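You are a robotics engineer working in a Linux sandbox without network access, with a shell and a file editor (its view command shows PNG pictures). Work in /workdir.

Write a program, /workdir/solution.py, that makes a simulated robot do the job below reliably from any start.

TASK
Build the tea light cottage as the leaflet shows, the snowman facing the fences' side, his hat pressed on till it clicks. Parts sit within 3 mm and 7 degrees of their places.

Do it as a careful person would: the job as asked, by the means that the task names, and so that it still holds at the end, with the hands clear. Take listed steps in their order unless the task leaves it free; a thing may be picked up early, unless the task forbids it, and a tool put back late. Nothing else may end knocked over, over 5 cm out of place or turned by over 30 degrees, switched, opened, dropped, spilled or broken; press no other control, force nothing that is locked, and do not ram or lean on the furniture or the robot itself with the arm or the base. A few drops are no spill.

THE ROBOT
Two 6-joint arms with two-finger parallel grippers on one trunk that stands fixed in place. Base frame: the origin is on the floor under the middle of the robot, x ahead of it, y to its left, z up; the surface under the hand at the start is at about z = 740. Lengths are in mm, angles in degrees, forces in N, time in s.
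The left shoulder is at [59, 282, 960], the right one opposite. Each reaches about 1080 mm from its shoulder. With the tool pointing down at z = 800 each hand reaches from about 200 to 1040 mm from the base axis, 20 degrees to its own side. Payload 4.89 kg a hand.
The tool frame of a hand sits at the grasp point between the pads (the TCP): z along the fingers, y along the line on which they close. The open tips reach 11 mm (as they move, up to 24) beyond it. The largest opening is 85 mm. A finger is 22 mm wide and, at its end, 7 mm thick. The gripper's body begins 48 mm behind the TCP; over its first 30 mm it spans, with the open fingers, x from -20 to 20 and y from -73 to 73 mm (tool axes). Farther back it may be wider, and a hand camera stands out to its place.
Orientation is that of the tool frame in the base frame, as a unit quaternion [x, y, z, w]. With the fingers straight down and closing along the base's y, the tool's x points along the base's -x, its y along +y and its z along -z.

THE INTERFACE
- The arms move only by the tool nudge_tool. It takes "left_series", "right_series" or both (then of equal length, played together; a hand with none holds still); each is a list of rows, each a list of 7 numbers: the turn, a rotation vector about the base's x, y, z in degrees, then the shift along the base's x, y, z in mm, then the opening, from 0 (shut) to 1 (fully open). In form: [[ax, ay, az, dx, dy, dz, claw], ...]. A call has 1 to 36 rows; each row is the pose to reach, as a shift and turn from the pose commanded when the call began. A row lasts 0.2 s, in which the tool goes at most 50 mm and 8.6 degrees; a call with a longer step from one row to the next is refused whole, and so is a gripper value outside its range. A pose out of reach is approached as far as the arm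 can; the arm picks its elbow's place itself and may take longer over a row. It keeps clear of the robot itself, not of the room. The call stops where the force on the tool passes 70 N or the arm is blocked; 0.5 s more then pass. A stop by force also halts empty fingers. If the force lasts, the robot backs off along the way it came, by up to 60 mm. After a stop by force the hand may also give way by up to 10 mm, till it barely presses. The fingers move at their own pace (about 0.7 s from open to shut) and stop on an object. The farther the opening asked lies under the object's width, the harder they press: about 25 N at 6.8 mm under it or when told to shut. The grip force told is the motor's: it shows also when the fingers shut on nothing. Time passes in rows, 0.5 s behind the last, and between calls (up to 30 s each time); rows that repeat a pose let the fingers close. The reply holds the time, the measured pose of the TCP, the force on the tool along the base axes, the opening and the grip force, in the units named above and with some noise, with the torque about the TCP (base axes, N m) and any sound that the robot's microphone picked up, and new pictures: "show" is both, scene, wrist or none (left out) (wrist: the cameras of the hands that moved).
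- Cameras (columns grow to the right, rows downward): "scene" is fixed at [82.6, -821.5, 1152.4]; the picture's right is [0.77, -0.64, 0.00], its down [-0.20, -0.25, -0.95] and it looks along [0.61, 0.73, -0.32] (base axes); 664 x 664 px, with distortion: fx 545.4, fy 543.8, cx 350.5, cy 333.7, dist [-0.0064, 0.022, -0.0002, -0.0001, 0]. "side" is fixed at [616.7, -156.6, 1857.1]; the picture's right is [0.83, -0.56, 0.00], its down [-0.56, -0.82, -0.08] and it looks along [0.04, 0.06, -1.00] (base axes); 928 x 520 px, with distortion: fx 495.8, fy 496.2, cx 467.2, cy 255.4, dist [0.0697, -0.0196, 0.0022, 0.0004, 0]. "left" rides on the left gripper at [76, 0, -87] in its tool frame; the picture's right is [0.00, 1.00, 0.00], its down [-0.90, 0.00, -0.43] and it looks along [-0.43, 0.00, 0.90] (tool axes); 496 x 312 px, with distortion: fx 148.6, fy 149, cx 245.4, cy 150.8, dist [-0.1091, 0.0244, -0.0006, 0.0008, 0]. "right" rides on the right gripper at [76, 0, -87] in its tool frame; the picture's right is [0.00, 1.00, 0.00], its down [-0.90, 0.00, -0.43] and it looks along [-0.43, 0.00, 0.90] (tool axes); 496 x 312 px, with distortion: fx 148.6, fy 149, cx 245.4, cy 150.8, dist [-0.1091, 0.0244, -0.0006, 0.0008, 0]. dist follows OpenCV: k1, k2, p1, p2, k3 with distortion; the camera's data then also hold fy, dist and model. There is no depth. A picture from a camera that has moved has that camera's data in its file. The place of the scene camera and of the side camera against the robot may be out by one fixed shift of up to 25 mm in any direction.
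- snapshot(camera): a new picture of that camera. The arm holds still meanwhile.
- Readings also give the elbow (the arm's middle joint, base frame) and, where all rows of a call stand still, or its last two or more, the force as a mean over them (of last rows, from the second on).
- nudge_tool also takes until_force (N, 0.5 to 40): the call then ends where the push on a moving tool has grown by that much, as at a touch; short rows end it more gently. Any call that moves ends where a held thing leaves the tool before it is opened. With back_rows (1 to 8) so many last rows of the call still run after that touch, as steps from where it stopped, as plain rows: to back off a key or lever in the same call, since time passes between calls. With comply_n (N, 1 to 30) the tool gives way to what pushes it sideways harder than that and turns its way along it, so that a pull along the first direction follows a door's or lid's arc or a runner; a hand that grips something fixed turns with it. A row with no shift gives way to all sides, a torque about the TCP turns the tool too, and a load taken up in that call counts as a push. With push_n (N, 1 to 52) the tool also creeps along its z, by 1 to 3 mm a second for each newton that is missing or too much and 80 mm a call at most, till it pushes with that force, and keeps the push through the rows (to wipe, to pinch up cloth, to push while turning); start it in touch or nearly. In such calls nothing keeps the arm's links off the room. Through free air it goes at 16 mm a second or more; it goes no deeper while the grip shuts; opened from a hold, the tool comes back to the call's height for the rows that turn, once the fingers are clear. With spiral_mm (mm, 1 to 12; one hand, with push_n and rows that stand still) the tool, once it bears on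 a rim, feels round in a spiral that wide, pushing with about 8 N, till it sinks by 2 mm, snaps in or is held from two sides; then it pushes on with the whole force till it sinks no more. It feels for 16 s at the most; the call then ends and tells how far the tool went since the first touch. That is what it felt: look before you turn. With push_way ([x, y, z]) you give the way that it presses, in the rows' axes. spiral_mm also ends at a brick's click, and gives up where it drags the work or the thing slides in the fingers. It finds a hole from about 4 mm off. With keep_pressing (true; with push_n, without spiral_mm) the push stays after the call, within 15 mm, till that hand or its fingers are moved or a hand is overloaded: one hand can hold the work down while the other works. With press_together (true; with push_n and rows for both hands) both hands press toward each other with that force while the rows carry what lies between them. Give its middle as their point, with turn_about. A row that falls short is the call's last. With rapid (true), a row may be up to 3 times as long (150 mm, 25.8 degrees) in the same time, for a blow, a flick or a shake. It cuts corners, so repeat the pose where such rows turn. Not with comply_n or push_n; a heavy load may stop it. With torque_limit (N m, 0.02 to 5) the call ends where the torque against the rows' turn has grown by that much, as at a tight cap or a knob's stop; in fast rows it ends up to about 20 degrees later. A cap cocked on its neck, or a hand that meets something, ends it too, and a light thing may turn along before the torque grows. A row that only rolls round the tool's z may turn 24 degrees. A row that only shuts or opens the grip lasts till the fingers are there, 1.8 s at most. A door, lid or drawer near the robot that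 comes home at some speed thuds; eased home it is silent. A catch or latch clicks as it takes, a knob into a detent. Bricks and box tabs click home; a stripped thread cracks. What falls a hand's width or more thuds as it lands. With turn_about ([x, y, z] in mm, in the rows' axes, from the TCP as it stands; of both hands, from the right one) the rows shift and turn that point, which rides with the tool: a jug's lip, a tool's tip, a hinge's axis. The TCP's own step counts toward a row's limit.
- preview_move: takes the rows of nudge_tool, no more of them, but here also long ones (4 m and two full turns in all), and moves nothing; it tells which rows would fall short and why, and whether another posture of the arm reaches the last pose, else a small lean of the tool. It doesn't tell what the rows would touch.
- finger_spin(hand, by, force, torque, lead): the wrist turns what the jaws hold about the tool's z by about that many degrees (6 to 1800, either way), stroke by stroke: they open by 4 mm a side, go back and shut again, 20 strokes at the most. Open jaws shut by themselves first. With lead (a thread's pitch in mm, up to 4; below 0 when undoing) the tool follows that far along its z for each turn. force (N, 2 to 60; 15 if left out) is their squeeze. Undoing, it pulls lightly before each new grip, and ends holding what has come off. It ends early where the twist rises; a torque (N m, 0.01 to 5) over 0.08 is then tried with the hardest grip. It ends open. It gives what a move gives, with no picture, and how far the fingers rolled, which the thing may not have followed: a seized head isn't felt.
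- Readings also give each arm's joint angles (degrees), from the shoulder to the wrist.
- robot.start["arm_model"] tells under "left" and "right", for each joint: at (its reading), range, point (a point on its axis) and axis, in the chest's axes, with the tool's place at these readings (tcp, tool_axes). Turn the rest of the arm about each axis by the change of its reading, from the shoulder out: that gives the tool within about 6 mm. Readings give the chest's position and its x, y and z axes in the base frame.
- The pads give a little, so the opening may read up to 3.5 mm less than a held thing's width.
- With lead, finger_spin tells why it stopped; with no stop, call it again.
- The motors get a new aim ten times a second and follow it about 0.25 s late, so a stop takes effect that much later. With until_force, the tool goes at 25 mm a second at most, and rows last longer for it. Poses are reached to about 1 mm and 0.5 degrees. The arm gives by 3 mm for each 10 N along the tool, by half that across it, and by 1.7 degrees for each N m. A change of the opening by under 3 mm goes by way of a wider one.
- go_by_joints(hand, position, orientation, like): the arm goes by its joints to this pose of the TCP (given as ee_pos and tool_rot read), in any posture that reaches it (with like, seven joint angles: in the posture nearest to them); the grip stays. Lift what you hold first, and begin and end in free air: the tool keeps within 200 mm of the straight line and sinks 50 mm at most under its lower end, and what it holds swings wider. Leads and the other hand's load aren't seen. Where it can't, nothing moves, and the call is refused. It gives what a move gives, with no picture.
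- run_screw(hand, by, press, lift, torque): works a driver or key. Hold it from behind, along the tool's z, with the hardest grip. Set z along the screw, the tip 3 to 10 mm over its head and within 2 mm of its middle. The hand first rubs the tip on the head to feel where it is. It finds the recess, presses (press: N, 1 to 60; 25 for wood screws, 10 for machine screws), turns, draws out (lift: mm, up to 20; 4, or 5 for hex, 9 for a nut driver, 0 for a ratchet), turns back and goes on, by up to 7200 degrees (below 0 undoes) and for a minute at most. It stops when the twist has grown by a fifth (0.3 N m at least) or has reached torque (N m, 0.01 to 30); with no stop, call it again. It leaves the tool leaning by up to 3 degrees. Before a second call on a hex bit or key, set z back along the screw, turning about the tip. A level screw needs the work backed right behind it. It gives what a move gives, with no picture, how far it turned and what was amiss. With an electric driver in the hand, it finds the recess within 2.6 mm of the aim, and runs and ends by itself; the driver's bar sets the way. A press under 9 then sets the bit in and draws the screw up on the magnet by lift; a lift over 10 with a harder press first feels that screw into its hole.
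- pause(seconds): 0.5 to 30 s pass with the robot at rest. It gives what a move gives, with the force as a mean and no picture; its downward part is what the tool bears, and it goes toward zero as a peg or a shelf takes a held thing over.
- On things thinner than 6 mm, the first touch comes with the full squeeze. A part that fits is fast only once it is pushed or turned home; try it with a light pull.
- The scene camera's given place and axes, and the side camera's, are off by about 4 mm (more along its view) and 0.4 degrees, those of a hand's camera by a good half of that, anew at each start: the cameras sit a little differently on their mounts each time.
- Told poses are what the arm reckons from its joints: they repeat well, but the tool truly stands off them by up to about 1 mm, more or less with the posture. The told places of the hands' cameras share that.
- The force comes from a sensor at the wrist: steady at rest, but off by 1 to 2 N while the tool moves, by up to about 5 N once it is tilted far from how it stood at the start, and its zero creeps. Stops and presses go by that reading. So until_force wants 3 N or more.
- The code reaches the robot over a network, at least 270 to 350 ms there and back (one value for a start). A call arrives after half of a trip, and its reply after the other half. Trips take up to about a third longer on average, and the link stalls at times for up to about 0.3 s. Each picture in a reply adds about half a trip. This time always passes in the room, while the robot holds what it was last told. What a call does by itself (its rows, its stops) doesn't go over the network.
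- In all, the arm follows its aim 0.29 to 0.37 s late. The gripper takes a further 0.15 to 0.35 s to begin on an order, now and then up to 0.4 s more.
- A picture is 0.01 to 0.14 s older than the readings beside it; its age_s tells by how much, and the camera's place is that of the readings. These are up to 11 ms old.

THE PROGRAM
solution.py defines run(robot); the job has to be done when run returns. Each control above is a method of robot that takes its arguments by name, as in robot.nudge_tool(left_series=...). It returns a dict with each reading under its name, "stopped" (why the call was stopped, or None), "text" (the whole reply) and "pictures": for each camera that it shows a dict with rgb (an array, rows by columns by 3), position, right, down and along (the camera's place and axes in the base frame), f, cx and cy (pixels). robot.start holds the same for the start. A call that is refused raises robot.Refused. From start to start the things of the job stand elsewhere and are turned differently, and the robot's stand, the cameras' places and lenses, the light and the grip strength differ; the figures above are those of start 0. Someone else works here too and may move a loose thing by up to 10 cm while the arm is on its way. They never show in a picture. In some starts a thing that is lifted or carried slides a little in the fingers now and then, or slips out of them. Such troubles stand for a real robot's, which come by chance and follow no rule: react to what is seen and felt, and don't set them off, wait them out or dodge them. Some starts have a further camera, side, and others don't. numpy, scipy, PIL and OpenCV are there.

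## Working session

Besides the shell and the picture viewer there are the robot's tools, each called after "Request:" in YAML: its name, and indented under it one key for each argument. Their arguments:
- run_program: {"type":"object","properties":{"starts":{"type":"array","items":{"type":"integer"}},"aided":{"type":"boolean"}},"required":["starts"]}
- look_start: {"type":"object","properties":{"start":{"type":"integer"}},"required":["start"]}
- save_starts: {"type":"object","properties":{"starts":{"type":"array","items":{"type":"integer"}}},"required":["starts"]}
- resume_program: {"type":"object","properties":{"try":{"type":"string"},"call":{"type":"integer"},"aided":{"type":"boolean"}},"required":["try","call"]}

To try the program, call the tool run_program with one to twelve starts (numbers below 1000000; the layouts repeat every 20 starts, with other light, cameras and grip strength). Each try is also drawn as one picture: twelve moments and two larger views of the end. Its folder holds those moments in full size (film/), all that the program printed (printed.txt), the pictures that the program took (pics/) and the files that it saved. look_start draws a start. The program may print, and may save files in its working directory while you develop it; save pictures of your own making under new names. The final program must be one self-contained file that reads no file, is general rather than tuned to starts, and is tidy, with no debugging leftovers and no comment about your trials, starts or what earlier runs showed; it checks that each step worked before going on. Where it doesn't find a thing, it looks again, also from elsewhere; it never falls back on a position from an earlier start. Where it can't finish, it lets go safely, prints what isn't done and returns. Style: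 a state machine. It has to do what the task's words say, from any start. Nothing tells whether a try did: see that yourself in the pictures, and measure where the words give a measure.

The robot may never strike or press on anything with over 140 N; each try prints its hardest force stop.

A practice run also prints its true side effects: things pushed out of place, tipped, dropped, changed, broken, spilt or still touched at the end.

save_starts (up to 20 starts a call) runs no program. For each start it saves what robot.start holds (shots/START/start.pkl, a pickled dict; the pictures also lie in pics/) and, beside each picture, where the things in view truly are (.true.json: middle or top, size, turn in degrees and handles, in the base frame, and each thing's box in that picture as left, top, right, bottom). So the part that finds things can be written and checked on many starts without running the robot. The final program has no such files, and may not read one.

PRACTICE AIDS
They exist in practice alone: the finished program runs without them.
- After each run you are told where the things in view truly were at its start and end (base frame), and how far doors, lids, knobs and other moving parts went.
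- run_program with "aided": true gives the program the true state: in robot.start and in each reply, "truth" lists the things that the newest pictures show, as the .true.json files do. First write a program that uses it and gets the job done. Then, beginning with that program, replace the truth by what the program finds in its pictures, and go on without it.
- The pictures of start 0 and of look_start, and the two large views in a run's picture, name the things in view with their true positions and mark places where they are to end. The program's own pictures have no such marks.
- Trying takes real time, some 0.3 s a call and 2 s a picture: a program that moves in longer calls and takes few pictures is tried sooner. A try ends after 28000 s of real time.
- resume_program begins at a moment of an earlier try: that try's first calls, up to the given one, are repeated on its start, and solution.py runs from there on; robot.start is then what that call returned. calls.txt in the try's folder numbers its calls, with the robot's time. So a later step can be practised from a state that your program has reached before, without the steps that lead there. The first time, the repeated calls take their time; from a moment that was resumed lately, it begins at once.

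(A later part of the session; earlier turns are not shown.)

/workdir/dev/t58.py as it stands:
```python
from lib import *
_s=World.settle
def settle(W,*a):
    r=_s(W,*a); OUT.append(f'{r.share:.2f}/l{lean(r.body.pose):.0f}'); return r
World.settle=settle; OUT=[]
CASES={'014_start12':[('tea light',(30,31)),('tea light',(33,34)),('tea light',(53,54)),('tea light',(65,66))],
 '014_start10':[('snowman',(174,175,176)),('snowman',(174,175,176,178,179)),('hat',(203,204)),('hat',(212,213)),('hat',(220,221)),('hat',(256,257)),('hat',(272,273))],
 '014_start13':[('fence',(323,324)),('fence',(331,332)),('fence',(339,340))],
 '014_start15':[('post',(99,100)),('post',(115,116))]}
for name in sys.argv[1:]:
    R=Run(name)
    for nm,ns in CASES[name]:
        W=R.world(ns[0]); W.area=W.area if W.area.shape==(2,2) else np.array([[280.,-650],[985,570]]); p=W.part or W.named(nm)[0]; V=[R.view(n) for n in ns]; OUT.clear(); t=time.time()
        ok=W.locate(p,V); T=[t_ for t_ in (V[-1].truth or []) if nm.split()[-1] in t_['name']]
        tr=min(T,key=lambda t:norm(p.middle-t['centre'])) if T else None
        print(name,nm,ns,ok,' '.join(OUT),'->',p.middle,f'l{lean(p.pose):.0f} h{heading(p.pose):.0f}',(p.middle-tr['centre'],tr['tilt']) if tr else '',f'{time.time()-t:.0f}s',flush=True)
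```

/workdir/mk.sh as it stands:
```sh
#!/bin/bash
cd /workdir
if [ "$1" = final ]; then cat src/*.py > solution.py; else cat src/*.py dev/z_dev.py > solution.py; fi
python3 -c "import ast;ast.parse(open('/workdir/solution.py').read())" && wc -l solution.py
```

```bash
cd /workdir && ./mk.sh && rm -rf cache/src_016 && cp -r src cache/src_016 && cd dev && export OMP_NUM_THREADS=1 OPENBLAS_NUM_THREADS=1; (python3 t58.py 014_start10 > /tmp/a.txt 2>&1 &  python3 t58.py 014_start12 014_start13 014_start15 > /tmp/b.txt 2>&1; wait); cat /tmp/a.txt /tmp/b.txt | cut -c1-200
```

```text
2099 solution.py
014_start10 snowman (174, 175, 176) True 0.52/l90 0.52/l90 0.52/l90 0.52/l90 -0.03/l95 0.52/l90 -> [ 397.1  -222.36  754.75] l90 h-85  12s
014_start10 snowman (174, 175, 176, 178, 179) True 0.52/l90 0.52/l90 0.52/l90 0.52/l90 -0.44/l0 0.52/l90 -> [ 396.92 -222.42  754.72] l90 h-85  14s
014_start10 hat (203, 204) True 0.29/l0 0.63/l107 0.02/l107 -0.05/l0 -0.05/l0 -> [ 518.36 -493.06  751.21] l107 h10  2s
014_start10 hat (212, 213) True 0.33/l0 0.79/l107 0.54/l0 0.54/l0 0.53/l180 -> [ 516.32 -493.56  751.12] l107 h8  2s
014_start10 hat (220, 221) True 0.55/l0 0.79/l107 0.57/l0 0.57/l0 0.51/l180 -> [ 515.22 -494.29  751.04] l107 h9  2s
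014_start10 hat (256, 257) True 0.43/l107 0.42/l107 0.74/l103 0.23/l6 0.22/l5 -> [396.26 130.62 751.95] l103 h150  2s
014_start10 hat (272, 273) True 0.08/l107 0.77/l100 0.06/l0 0.28/l13 0.18/l180 -> [408.43 140.64 751.97] l100 h11  2s
014_start12 tea light (30, 31) True -8.18/l0 0.15/l90 0.19/l90 0.02/l135 -0.40/l135 0.89/l0 -> [ 610.33 -364.8   773.3 ] l0 h70 (array([ 0.33, -0.8 ,  0.3 ]), 0) 3s
014_start12 tea light (33, 34) True 0.58/l135 0.89/l0 0.89/l0 0.65/l135 0.61/l135 -> [ 609.78 -366.4   773.26] l0 h28 (array([-0.22, -2.4 ,  0.26]), 0) 2s
014_start12 tea light (53, 54) True -0.90/l90 0.36/l125 0.16/l135 0.33/l90 0.33/l114 0.51/l0 0.51/l0 0.51/l0 0.40/l90 0.33/l90 -> [369.23 237.9  757.13] l0 h17 (array([ 1.23, -1.1 ,  0.13]), 0) 5s
014_start12 tea light (65, 66) True 0.18/l135 0.31/l0 0.31/l0 0.16/l90 0.18/l135 0.31/l0 -> [367.34 237.34 756.99] l0 h60 (array([-0.66, -1.66, -0.01]), 0) 2s
014_start13 fence (323, 324) True 0.48/l177 0.76/l0 0.76/l0 0.07/l90 -0.05/l90 -> [400.21 120.67 762.48] l0 h58 (array([ 0.21,  0.67, -0.52]), 0) 1s
014_start13 fence (331, 332) True 0.48/l177 0.78/l0 0.78/l0 -0.00/l75 -0.09/l90 -> [400.35 120.2  762.46] l0 h58 (array([ 0.35,  0.2 , -0.54]), 0) 1s
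014_start13 fence (339, 340) True 0.49/l176 0.78/l0 0.78/l0 0.05/l98 -0.12/l90 -> [400.48 120.06 762.46] l0 h58 (array([ 0.48,  0.06, -0.54]), 0) 1s
014_start15 post (99, 100) True 0.45/l90 0.45/l90 0.32/l90 -0.21/l0 -1.13/l0 0.45/l90 -> [721.33  89.8  769.76] l90 h119 (array([ 0.33,  0.8 , -0.24]), 90) 5s
014_start15 post (115, 116) True 0.33/l90 0.33/l90 0.13/l90 -0.19/l0 -0.11/l7 0.33/l90 -> [ 419.34 -121.41  749.87] l90 h1 (array([ 0.34, -0.41, -0.13]), 90) 4s
```

Request:
run_program:
  starts: [3,19,30,32,33,20]
  aided: true

```text
start 3: the program ran to its end; ended at 1268 s after 357 calls; force stops 0; side effects: none; picture: runs/016_start3/film.png
truly, at the start (base frame, mm): cottage plinth middle [631.0, 139.0, 752.0], turned -164.0 degrees; battery tea light middle [634.0, -273.0, 773.0], turned 168.0 degrees; grooved corner post middle [650.0, 517.0, 789.0], turned -98.0 degrees; grooved corner post middle [641.0, 456.0, 789.0], turned -98.0 degrees; grooved corner post middle [632.0, 395.0, 789.0], turned -98.0 degrees; grooved corner post middle [624.0, 333.0, 789.0], turned -98.0 degrees; door gable middle [792.0, 342.0, 807.0], turned -98.0 degrees; window gable middle [809.0, 461.0, 807.0], turned -98.0 degrees; cottage side wall middle [717.0, 353.0, 785.0], turned -98.0 degrees; standing fir middle [873.0, -96.0, 796.0], turned -89.0 degrees; picket fence middle [753.0, -99.0, 768.0], turned -89.0 degrees; cottage side wall middle [734.0, 472.0, 785.0], turned -98.0 degrees; standing fir middle [813.0, -98.0, 796.0], turned -89.0 degrees; picket fence middle [698.0, -101.0, 768.0], turned -89.0 degrees; gingham roof middle [816.0, -235.0, 800.0], turned -89.0 degrees; red chimney middle [581.0, -144.0, 754.0], turned -177.0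 degrees
truly, at the end (base frame, mm): cottage plinth middle [631.0, 139.0, 752.0], turned -164.0 degrees; battery tea light middle [638.0, 118.0, 777.0], turned 177.0 degrees; grooved corner post middle [692.0, 92.0, 792.0], turned 105.0 degrees; grooved corner post middle [605.0, 67.0, 792.0], turned 16.0 degrees; grooved corner post middle [583.0, 144.0, 792.0], turned -74.0 degrees; grooved corner post middle [670.0, 169.0, 792.0], turned -163.0 degrees; door gable middle [626.0, 157.0, 821.0], turned -164.0 degrees; window gable middle [648.0, 79.0, 821.0], turned 15.0 degrees; cottage side wall middle [681.0, 131.0, 799.0], turned -75.0 degrees; standing fir middle [547.0, 69.0, 799.0], turned -164.0 degrees; picket fence middle [528.0, 183.0, 772.0], turned -164.0 degrees; cottage side wall middle [595.0, 105.0, 799.0], turned -74.0 degrees; standing fir middle [740.0, 123.0, 799.0], turned -164.0 degrees; picket fence middle [697.0, 230.0, 772.0], turned -164.0 degrees; gingham roof middle [637.0, 118.0, 869.0], turned -164.0 degrees; red chimney middle [637.0, 118.0, 915.0], turned -165.0 degrees
Step 11: the hat has slipped.
The cottage is built.

start 19: the program ran to its end; ended at 1400 s after 377 calls; force stops 0; side effects: none; picture: runs/016_start19/film.png
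truly, at the start (base frame, mm): cottage plinth middle [567.0, 10.0, 752.0], turned 98.0 degrees; battery tea light middle [584.0, -236.0, 757.0], turned -154.0 degrees; grooved corner post middle [644.0, 411.0, 789.0], turned -95.0 degrees; grooved corner post middle [639.0, 349.0, 789.0], turned -95.0 degrees; grooved corner post middle [634.0, 287.0, 789.0], turned -95.0 degrees; grooved corner post middle [629.0, 225.0, 789.0], turned -95.0 degrees; door gable middle [796.0, 245.0, 807.0], turned -95.0 degrees; window gable middle [805.0, 365.0, 807.0], turned -95.0 degrees; cottage side wall middle [721.0, 251.0, 785.0], turned -95.0 degrees; standing fir middle [876.0, -200.0, 796.0], turned -90.0 degrees; picket fence middle [756.0, -200.0, 768.0], turned -90.0 degrees; cottage side wall middle [731.0, 371.0, 785.0], turned -95.0 degrees; standing fir middle [816.0, -200.0, 796.0], turned -90.0 degrees; picket fence middle [701.0, -200.0, 768.0], turned -90.0 degrees; gingham roof middle [774.0, -450.0, 795.0], turned 5.0 degrees; red chimney middle [953.0, -256.0, 751.0], turned 88.0 degrees
truly, at the end (base frame, mm): cottage plinth middle [567.0, 10.0, 752.0], turned 98.0 degrees; battery tea light middle [545.0, 7.0, 777.0], turned -160.0 degrees; grooved corner post middle [579.0, 57.0, 792.0], turned -172.0 degrees; grooved corner post middle [591.0, -32.0, 792.0], turned 97.0 degrees; grooved corner post middle [499.0, 46.0, 792.0], turned -82.0 degrees; grooved corner post middle [512.0, -43.0, 792.0], turned 9.0 degrees; door gable middle [585.0, 12.0, 821.0], turned -82.0 degrees; window gable middle [505.0, 1.0, 821.0], turned -82.0 degrees; cottage side wall middle [539.0, 52.0, 799.0], turned -172.0 degrees; standing fir middle [508.0, 103.0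, 799.0], turned -82.0 degrees; picket fence middle [624.0, 107.0, 772.0], turned -82.0 degrees; cottage side wall middle [552.0, -37.0, 799.0], turned -172.0 degrees; standing fir middle [537.0, -96.0, 799.0], turned -82.0 degrees; picket fence middle [649.0, -67.0, 772.0], turned -82.0 degrees; gingham roof middle [545.0, 6.0, 869.0], turned -82.0 degrees; red chimney middle [545.0, 7.0, 915.0], turned -172.0 degrees
Step 10: the snowman has slipped.
Step 13: there is no way to grip the chimney.
The cottage is built.

start 30: the program ran to its end; ended at 1929 s after 506 calls; force stops 0; side effects: cottage snowman is still touched; picture: runs/016_start30/film.png
truly, at the start (base frame, mm): cottage plinth middle [616.0, -33.0, 752.0], turned -175.0 degrees; battery tea light middle [428.0, -434.0, 757.0], turned -148.0 degrees; grooved corner post middle [514.0, 363.0, 789.0], turned -81.0 degrees; grooved corner post middle [524.0, 302.0, 789.0], turned -81.0 degrees; grooved corner post middle [534.0, 240.0, 789.0], turned -81.0 degrees; grooved corner post middle [545.0, 179.0, 789.0], turned -81.0 degrees; door gable middle [702.0, 239.0, 807.0], turned -81.0 degrees; window gable middle [682.0, 357.0, 807.0], turned -81.0 degrees; cottage side wall middle [628.0, 227.0, 785.0], turned -81.0 degrees; standing fir middle [726.0, -250.0, 796.0], turned -90.0 degrees; picket fence middle [606.0, -250.0, 768.0], turned -90.0 degrees; cottage side wall middle [608.0, 345.0, 785.0], turned -81.0 degrees; standing fir middle [666.0, -250.0, 796.0], turned -90.0 degrees; picket fence middle [551.0, -250.0, 768.0], turned -90.0 degrees; gingham roof middle [736.0, -445.0, 791.0], turned -90.0 degrees; red chimney middle [540.0, -389.0, 770.0],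 turned 174.0 degrees
truly, at the end (base frame, mm): cottage plinth middle [616.0, -33.0, 752.0], turned -175.0 degrees; battery tea light middle [618.0, -55.0, 777.0], turned -152.0 degrees; grooved corner post middle [659.0, -11.0, 792.0], turned -173.0 degrees; grooved corner post middle [569.0, -19.0, 792.0], turned -85.0 degrees; grooved corner post middle [577.0, -99.0, 792.0], turned 5.0 degrees; grooved corner post middle [667.0, -91.0, 792.0], turned 95.0 degrees; door gable middle [614.0, -16.0, 821.0], turned 5.0 degrees; window gable middle [621.0, -95.0, 821.0], turned 5.0 degrees; cottage side wall middle [573.0, -59.0, 799.0], turned -84.0 degrees; standing fir middle [726.0, -250.0, 796.0], turned -90.0 degrees; picket fence middle [606.0, -250.0, 768.0], turned -90.0 degrees; cottage side wall middle [664.0, -52.0, 799.0], turned -84.0 degrees; standing fir middle [666.0, -250.0, 796.0], turned -90.0 degrees; picket fence middle [551.0, -250.0, 768.0], turned -90.0 degrees; gingham roof middle [736.0, -445.0, 791.0], turned -90.0 degrees; red chimney middle [540.0, -389.0, 770.0], turned 174.0 degrees
Step 4: the post has slipped.
Step 4: the post is not in its place.
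Step 5: the post has slipped.
Step 5: the post is not in its place.
Step 5: the post is not in its place.
Step 10: the left arm falls short.
Step 10: the right arm falls short.
Step 10: the right arm falls short.
Step 10: the snowman does not go into its place.
Step 10: the snowman does not go into its place.
Step 10: the snowman does not go into its place.
Step 10: the left arm finds no free way.
Step 10: the left arm finds no free way.
Step 10: the left arm finds no free way.
Step 10: the left arm finds no free way.
Step 10: the left arm finds no free way.
Step 10: the left arm finds no free way.
Step 10: the left arm finds no free way.
Step 10: the left arm finds no free way.
Step 10: the left arm finds no free way.
Step 10: the left arm finds no free way.
Not done: snowman, hat, roof, chimney, fir, fir, fence, fence.

start 32: the program ran to its end; ended at 1205 s after 334 calls; force stops 0; side effects: none; picture: runs/016_start32/film.png
truly, at the start (base frame, mm): cottage plinth middle [559.0, 15.0, 752.0], turned 7.0 degrees; battery tea light middle [549.0, -378.0, 773.0], turned 55.0 degrees; grooved corner post middle [547.0, 382.0, 789.0], turned -83.0 degrees; grooved corner post middle [555.0, 321.0, 789.0], turned -83.0 degrees; grooved corner post middle [563.0, 259.0, 789.0], turned -83.0 degrees; grooved corner post middle [570.0, 198.0, 789.0], turned -83.0 degrees; door gable middle [730.0, 251.0, 807.0], turned -83.0 degrees; window gable middle [715.0, 370.0, 807.0], turned -83.0 degrees; cottage side wall middle [656.0, 242.0, 785.0], turned -83.0 degrees; standing fir middle [776.0, -200.0, 796.0], turned -90.0 degrees; picket fence middle [656.0, -200.0, 768.0], turned -90.0 degrees; cottage side wall middle [640.0, 361.0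, 785.0], turned -83.0 degrees; standing fir middle [716.0, -200.0, 796.0], turned -90.0 degrees; picket fence middle [601.0, -200.0, 768.0], turned -90.0 degrees; gingham roof middle [737.0, -397.0, 791.0], turned 90.0 degrees; red chimney middle [818.0, -274.0, 754.0], turned 113.0 degrees
truly, at the end (base frame, mm): cottage plinth middle [559.0, 15.0, 752.0], turned 7.0 degrees; battery tea light middle [556.0, 37.0, 777.0], turned 48.0 degrees; grooved corner post middle [517.0, -9.0, 792.0], turned 6.0 degrees; grooved corner post middle [607.0, 3.0, 792.0], turned 97.0 degrees; grooved corner post middle [596.0, 83.0, 792.0], turned -172.0 degrees; grooved corner post middle [506.0, 71.0, 792.0], turned -83.0 degrees; door gable middle [561.0, -3.0, 821.0], turned -172.0 degrees; window gable middle [551.0, 76.0, 821.0], turned 7.0 degrees; cottage side wall middle [602.0, 43.0, 799.0], turned -82.0 degrees; standing fir middle [653.0, 73.0, 799.0], turned 9.0 degrees; picket fence middle [655.0, -43.0, 772.0], turned -171.0 degrees; cottage side wall middle [512.0, 31.0, 799.0], turned -82.0 degrees; standing fir middle [454.0, 47.0, 799.0], turned -172.0 degrees; picket fence middle [481.0, -65.0, 772.0], turned -172.0 degrees; gingham roof middle [556.0, 37.0, 869.0], turned 8.0 degrees; red chimney middle [555.0, 37.0, 915.0], turned 98.0 degrees
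The cottage is built.

start 33: the program ran to its end; ended at 1164 s after 325 calls; force stops 0; side effects: none; picture: runs/016_start33/film.png
truly, at the start (base frame, mm): cottage plinth middle [618.0, -36.0, 752.0], turned -180.0 degrees; battery tea light middle [409.0, -425.0, 757.0], turned -48.0 degrees; grooved corner post middle [494.0, 361.0, 789.0], turned -74.0 degrees; grooved corner post middle [512.0, 302.0, 789.0], turned -74.0 degrees; grooved corner post middle [529.0, 242.0, 789.0], turned -74.0 degrees; grooved corner post middle [546.0, 182.0, 789.0], turned -74.0 degrees; door gable middle [696.0, 260.0, 807.0], turned -74.0 degrees; window gable middle [662.0, 376.0, 807.0], turned -74.0 degrees; cottage side wall middle [624.0, 239.0, 785.0], turned -74.0 degrees; standing fir middle [726.0, -250.0, 796.0], turned -90.0 degrees; picket fence middle [606.0, -250.0, 768.0], turned -90.0 degrees; cottage side wall middle [590.0, 355.0, 785.0], turned -74.0 degrees; standing fir middle [666.0, -250.0, 796.0], turned -90.0 degrees; picket fence middle [551.0, -250.0, 768.0], turned -90.0 degrees; gingham roof middle [654.0, -457.0, 791.0], turned 65.0 degrees; red chimney middle [480.0, -381.0, 770.0], turned 150.0 degrees
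truly, at the end (base frame, mm): cottage plinth middle [618.0, -37.0, 752.0], turned -180.0 degrees; battery tea light middle [618.0, -59.0, 777.0], turned -49.0 degrees; grooved corner post middle [663.0, -18.0, 792.0], turned -179.0 degrees; grooved corner post middle [572.0, -19.0, 792.0], turned -90.0 degrees; grooved corner post middle [573.0, -99.0, 792.0], turned 0.0 degrees; grooved corner post middle [664.0, -98.0, 792.0], turned 90.0 degrees; door gable middle [618.0, -19.0, 821.0], turned 1.0 degrees; window gable middle [618.0, -99.0, 821.0], turned -180.0 degrees; cottage side wall middle [572.0, -58.0, 799.0], turned -89.0 degrees; standing fir middle [518.0, -82.0, 799.0], turned -179.0 degrees; picket fence middle [529.0, 33.0, 772.0], turned -179.0 degrees; cottage side wall middle [663.0, -57.0, 799.0], turned -90.0 degrees; standing fir middle [719.0, -81.0, 799.0], turned -179.0 degrees; picket fence middle [705.0, 34.0, 772.0], turned -179.0 degrees; gingham roof middle [618.0, -58.0, 869.0], turned 0.0 degrees; red chimney middle [618.0, -58.0, 915.0], turned -180.0 degrees
The cottage is built.

start 20: the program ran to its end; ended at 1499 s after 441 calls; force stops 0; side effects: cottage snowman is still touched; picture: runs/016_start20/film.png
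truly, at the start (base frame, mm): cottage plinth middle [609.0, 10.0, 752.0], turned -9.0 degrees; battery tea light middle [761.0, -173.0, 757.0], turned -177.0 degrees; grooved corner post middle [595.0, 367.0, 789.0], turned -95.0 degrees; grooved corner post middle [589.0, 306.0, 789.0], turned -95.0 degrees; grooved corner post middle [583.0, 244.0, 789.0], turned -95.0 degrees; grooved corner post middle [578.0, 182.0, 789.0], turned -95.0 degrees; door gable middle [745.0, 199.0, 807.0], turned -95.0 degrees; window gable middle [756.0, 319.0, 807.0], turned -95.0 degrees; cottage side wall middle [670.0, 206.0, 785.0], turned -95.0 degrees; standing fir middle [826.0, -250.0, 796.0], turned -90.0 degrees; picket fence middle [706.0, -250.0, 768.0], turned -90.0 degrees; cottage side wall middle [682.0, 326.0, 785.0], turned -95.0 degrees; standing fir middle [766.0, -250.0, 796.0], turned -90.0 degrees; picket fence middle [651.0, -250.0, 768.0], turned -90.0 degrees; gingham roof middle [753.0, -458.0, 791.0], turned -89.0 degrees; red chimney middle [527.0, -423.0, 754.0], turned 86.0 degrees
truly, at the end (base frame, mm): cottage plinth middle [609.0, 10.0, 752.0], turned -9.0 degrees; battery tea light middle [613.0, 32.0, 777.0], turned -180.0 degrees; grooved corner post middle [561.0, -1.0, 792.0], turned -9.0 degrees; grooved corner post middle [651.0, -15.0, 792.0], turned 82.0 degrees; grooved corner post middle [663.0, 64.0, 792.0], turned 171.0 degrees; grooved corner post middle [574.0, 78.0, 792.0], turned -99.0 degrees; door gable middle [605.0, -8.0, 821.0], turned -9.0 degrees; window gable middle [617.0, 71.0, 821.0], turned -9.0 degrees; cottage side wall middle [657.0, 24.0, 799.0], turned -98.0 degrees; standing fir middle [826.0, -250.0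, 796.0], turned -90.0 degrees; picket fence middle [706.0, -250.0, 768.0], turned -90.0 degrees; cottage side wall middle [567.0, 38.0, 799.0], turned -98.0 degrees; standing fir middle [766.0, -250.0, 796.0], turned -90.0 degrees; picket fence middle [651.0, -250.0, 768.0], turned -90.0 degrees; gingham roof middle [753.0, -458.0, 791.0], turned -89.0 degrees; red chimney middle [527.0, -423.0, 754.0], turned 86.0 degrees
Step 3: the post has slipped.
Step 10: the snowman has slipped.
Step 10: the snowman does not go into its place.
Step 10: the snowman does not go into its place.
Step 10: the snowman does not go into its place.
Step 10: the left arm finds no free way.
Step 10: the left arm finds no free way.
Step 10: the left arm finds no free way.
Step 10: the left arm finds no free way.
Step 10: the left arm finds no free way.
Step 10: the left arm finds no free way.
Step 10: the left arm finds no free way.
Step 10: the left arm finds no free way.
Step 10: the left arm finds no free way.
Step 10: the left arm finds no free way.
Step 10: the left arm finds no free way.
Step 10: the left arm finds no free way.
Not done: snowman, hat, roof, chimney, fir, fir, fence, fence.
```

```bash
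cd /workdir; python3 dev/brief.py 016_start30 | cut -c1-420 | sed -n '5,14p;17,40p' ; python3 dev/brief.py 016_start20 | cut -c1-520 | sed -n '14,26p'
```

```text
c57  2 post left 1.2  w20 L[-0.2 0.2 2.7] L[-0.2 0.2 2.7] (-0.2,-0.2,-1.2|6) P d0.8 a0.5 sh0.74
c72  3 post left 1.4  w20
    c81 recover->SEARCH 0s Step 4: the post has slipped.
    c86 search->CHOOSE 5s
c86  3 post right 7.5  l90 s30 w20 st0.60 L[-0.6 0 0.5] L[-0.7 0.1 0.5] (-0.1,-0.3,-1.2|6) P d1.4 a89.4 False sh0.61 P d0.8 a89.3 False sh0.67
    c110 recover->CHOOSE 0s Step 4: the post is not in its place.
c110  3 post left 1.5  w20 L[-0.3 0.1 0.3] L[-0.2 0.1 0.3] (0,-0.1,0|6) P d0.8 a0.2 sh0.66
c128  4 post left 1.6  w20 <thud>
    c138 recover->SEARCH 0s Step 5: the post has slipped.
    c148 search->CHOOSE 20s
c174  4 post right 7.4  l90 s30 w20 L[0.2 0.3 0.2] L[0.2 0 0.1] (-0.5,0.5,-0.5|6) P d1.5 a90.0 False sh0.33 P d1.2 a90.5 False sh0.49
    c200 recover->CHOOSE 0s Step 5: the post is not in its place.
c200  4 post right 1.9  w20 L[-0.1 0.1 -0.4] L[-0.1 0 -0.6] (-0.1,0.1,0.7|6) P d1.0 a0.8 sh0.53
c219  5 window gable left 1.6  w6 L[0 0.1 -0.5] L[0.1 0.1 -0.5] (-0.5,0.4,2.2|6) (-0.3,0,2.1|13) P d1.0 a0.6 sh0.91
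c239  6 door gable left 1.6  w6 L[0 0.1 -1.2] L[0.2 0.1 5.1] (-0.5,-0.1,-4.9|6) P d1.0 a0.1 sh0.89
c255  7 side wall left 1.5  w6 L[-0.1 0.2 0.2] L[-0.1 0.2 0.2] (-0.9,-0.2,73|3) (-0.8,0,73|5) L[-0.3 0.2 0.3] L[0 0 0] (-0.1,-0.7,73|3) (-0.1,-0.3,73|5) L[0.3 0 -0.1] L[-0.1 0 0] (-0.3,-1.3,75.8|3) L[-0.1 0 0] (0.3,1.1,0.7|6) P d1.0 a0.9 sh0.87
c287  8 side wall left 1.4  w6 L[0 0.2 -0.1] L[0.1 0.1 -0.1] (-0.7,0.1,1|6) P d0.6 a0.5 sh0.86
    c308 search->CHOOSE 6s
c308  9 snowman left 13.9 final False  l90 s60 w32
    c319 recover->CHOOSE 0s Step 10: the left arm falls short.
c319  9 snowman right 6.7  l91 s31 w23
    c330 recover->CHOOSE 0s Step 10: the right arm falls short.
c330  9 snowman right 8.0  l90 s31 w23
    c337 recover->CHOOSE 0s Step 10: the right arm falls short.
c337  9 snowman left 8.7  l90 s33 w23 L[-0.1 0.3 0] L[0 0.3 0] (0.3,0.2,10.6|3) (0.4,0,10.6|5) (0.4,-0.1,10.6|8) (-0.6,-1.2,10.1|13) L[0 0.4 0] (0.2,0.1,10.8|3) (0.3,0,10.8|5) (0.5,-0.2,10.9|8) (0.2,0,10.8|13) L[-0.1 0.4 0] (-0.9,-0.5,10.6|3) (-0.6,-0.8,10.3|5) (-0.6,-0.8,10.3|8) (-0.7,-0.5,10.3|13) L[-0.1 0.3 0] (0.3,0.1,14.4|3) (0.2,0,14.2|5) (-0.2,-0.1,13.9|8) (-0.2,0.1,14|13) L[3.4 0.4 2.1] (0.5,0.2,10.8|3) (0.5,
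    c402 recover->CARRY 0s Step 10: the snowman does not go into its place. L[3.4 0.4 2] L[3.5 0.4 2] (-0.3,-0.3,10.3|3) (-0.4,-0.3,10.2|5) (-0.6,-0.1,10.1|8) (-0.3,-0.3,10.1|13) L[3.4 0.3 2.1] (0.6,0.1,10.4|3) (0.8,0.2,10.4|5) (0.5,0.2,10.4|8) (-0.3,-0.7,10|13) L[3.4 0.3 2] (-0.2,-0.1,10|3) (-0.2,-0.2,9.9|5) (-0.2,0,9.9|8) (-0.2,0.1,10|13) L[3.4 0.3 2] (1,0.4,10.8|3) (1.1,0.2,10.8|5) (1.1,0.4,10.8|8) (1,0.5,10.7|13)
    c453 recover->CARRY 0s Step 10: the snowman does not go into its place. L[3.3 0.5 1.9] L[3.4 0.3 2] (-0.1,0.2,10.1|3) (-0.2,0.2,10|5) (-0.2,0.2,10.1|8) (-0.2,-0.4,9.7|13) L[3.4 0.4 2] (0,-0.1,10.3|3) (-0.3,-0.2,10|5) (-0.3,-0.1,10.1|8) (-0.4,0,10.1|13) L[3.4 0.3 2] (0.5,-0.2,10.5|3) (0.4,-0.2,10.5|5) (0.3,-0.1,10.5|8) (0.1,-0.3,10.5|13) L[3.3 0.3 1.9] (0,0,10.1|3) (0,-0.2,10|5) (-0.4,0.2,10|8) (-0.3,0,9.9|13) L[3
    c504 recover->SET_DOWN 0s Step 10: the snowman does not go into its place.
    c504 recover->SET_DOWN 0s Step 10: the left arm finds no free way.
    c504 recover->SET_DOWN 0s Step 10: the left arm finds no free way.
    c504 recover->SET_DOWN 0s Step 10: the left arm finds no free way.
    c504 recover->SET_DOWN 0s Step 10: the left arm finds no free way.
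    c504 recover->SET_DOWN 0s Step 10: the left arm finds no free way.
    c504 recover->SET_DOWN 0s Step 10: the left arm finds no free way.
c187  8 side wall left 1.4  w6 L[-0.1 0.1 -1] L[-0.1 0.2 -1] (0,0.6,75.9|3) L[-0.1 0.2 -1] (0.1,0.6,1.1|6) P d0.8 a0.7 sh0.87
c207  9 snowman right 2.8  s15 w32 st0.49
    c223 recover->SEARCH 0s Step 10: the snowman has slipped.
    c226 search->CHOOSE 10s
c226  9 snowman right 10.0 final False  l90 s16 w32 st0.45 L[-0.1 0.3 -0.4] L[-0.1 0.2 -0.5] (-0.5,-0.4,0.2|3) (-0.4,-0.4,0.3|6) P d0.8 a1.1 sh0.60
c245  9 snowman left 11.0  l90 s31 w32 st0.47 L[-3.8 0.3 2.2] L[-3.4 0.5 1.8] (0.4,-0.1,6.8|3) (0.4,0,6.8|5) (0.3,0.1,6.7|6) (0.4,0.1,6.7|13) L[-4.3 0.8 0.9] L[0.3 0.1 -0.3] (-0.1,-0.1,6.5|3) (-0.4,-0.6,6.1|6) (-0.4,-0.6,6.1|13) L[0.3 0.1 -0.4] L[-0.2 0 0.1] (0.1,1.2,6.9|3) (0.1,1.1,6.9|5) (0.5,1.1,6.9|6) (0.6,1.1,6.9|13) L[-0.6 0 -0.5] L[0.2 0 0] (-0.3,0.2,6.5|3) (0.1,-0.1,6.1|6) (0.1,-0.1,6.2|13) L[0.5 0 0.2] L[-0.2 0 0.2] (-0.2,0.1,6.4|3) (-0.1,0,6.5|5) (-0.5,-0.3,6.1|6) (-0.5,-0.4,6.1|13) L[-0.4 0 -0.1] L[0.1 0
    c316 recover->CARRY 0s Step 10: the snowman does not go into its place. L[-0.1 -0.1 0.3] L[0 0 0.1] (-0.1,0,6.7|3) (-0.3,0,6.6|5) (-0.3,0.2,6.5|6) (-0.3,0.1,6.5|13) L[0.5 0 0.5] L[0.2 0 -0.2] (-0.3,-0.2,7.5|3) (-0.5,-0.3,7.3|5) (-0.4,-0.4,7.3|8) (-0.5,-0.3,7.2|6) (-0.4,-0.4,7.2|13) L[0.3 0 -0.3] L[-0.1 0 0.1] (-0.1,-0.1,7.2|3) (-0.3,-0.4,7|5) (-0.4,-0.4,6.9|6) (-0.5,-0.5,6.8|13) L[-0.2 0 -0.1] L[-0.1 0 0.1] (0.5,0.7,7.3|3) (0.7,0.8,7.3|5) (1.1,0.9,7.3|6) (0.7,0.6,7.3|13) L[0.1 -0.1 0] L[0.1 0 -0.1] (0.8,-0.1,7.
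    c377 recover->CARRY 0s Step 10: the snowman does not go into its place. L[0.2 0 0] L[-0.1 0 0.2] (0.3,0.1,7.5|3) (0.3,0.2,7.4|5) (0.6,0.3,7.5|6) (-0.3,0,7.4|13) L[-0.2 0 0.1] L[0 0 0.1] (0.7,-0.2,7.4|3) (0.8,-0.1,7.4|5) (0.9,0,7.4|8) (1.3,0.3,7.3|6) (1.2,0.4,7.4|13) L[0 0 0.2] L[0.1 0 0] (0.7,0.2,7.4|3) (0.7,0.2,7.5|5) (1.2,0,7.5|6) (1,0,7.5|13) L[0 0 0] L[-0.1 0 0.2] (-0.2,0,7.3|3) (-0.3,-0.1,7.2|5) (-0.5,-0.3,7|6) (-0.6,-0.3,6.9|13) L[0.7 0 0.5] L[0.2 0 -0.2] (0.2,1.3,7.8|3) (0.4,1.3,7.8|5) (0.7,0.9,7.8|8) (0
    c438 recover->SET_DOWN 0s Step 10: the snowman does not go into its place.
    c439 recover->SET_DOWN 0s Step 10: the left arm finds no free way.
    c439 recover->SET_DOWN 0s Step 10: the left arm finds no free way.
    c439 recover->SET_DOWN 0s Step 10: the left arm finds no free way.
    c439 recover->SET_DOWN 0s Step 10: the left arm finds no free way.
```

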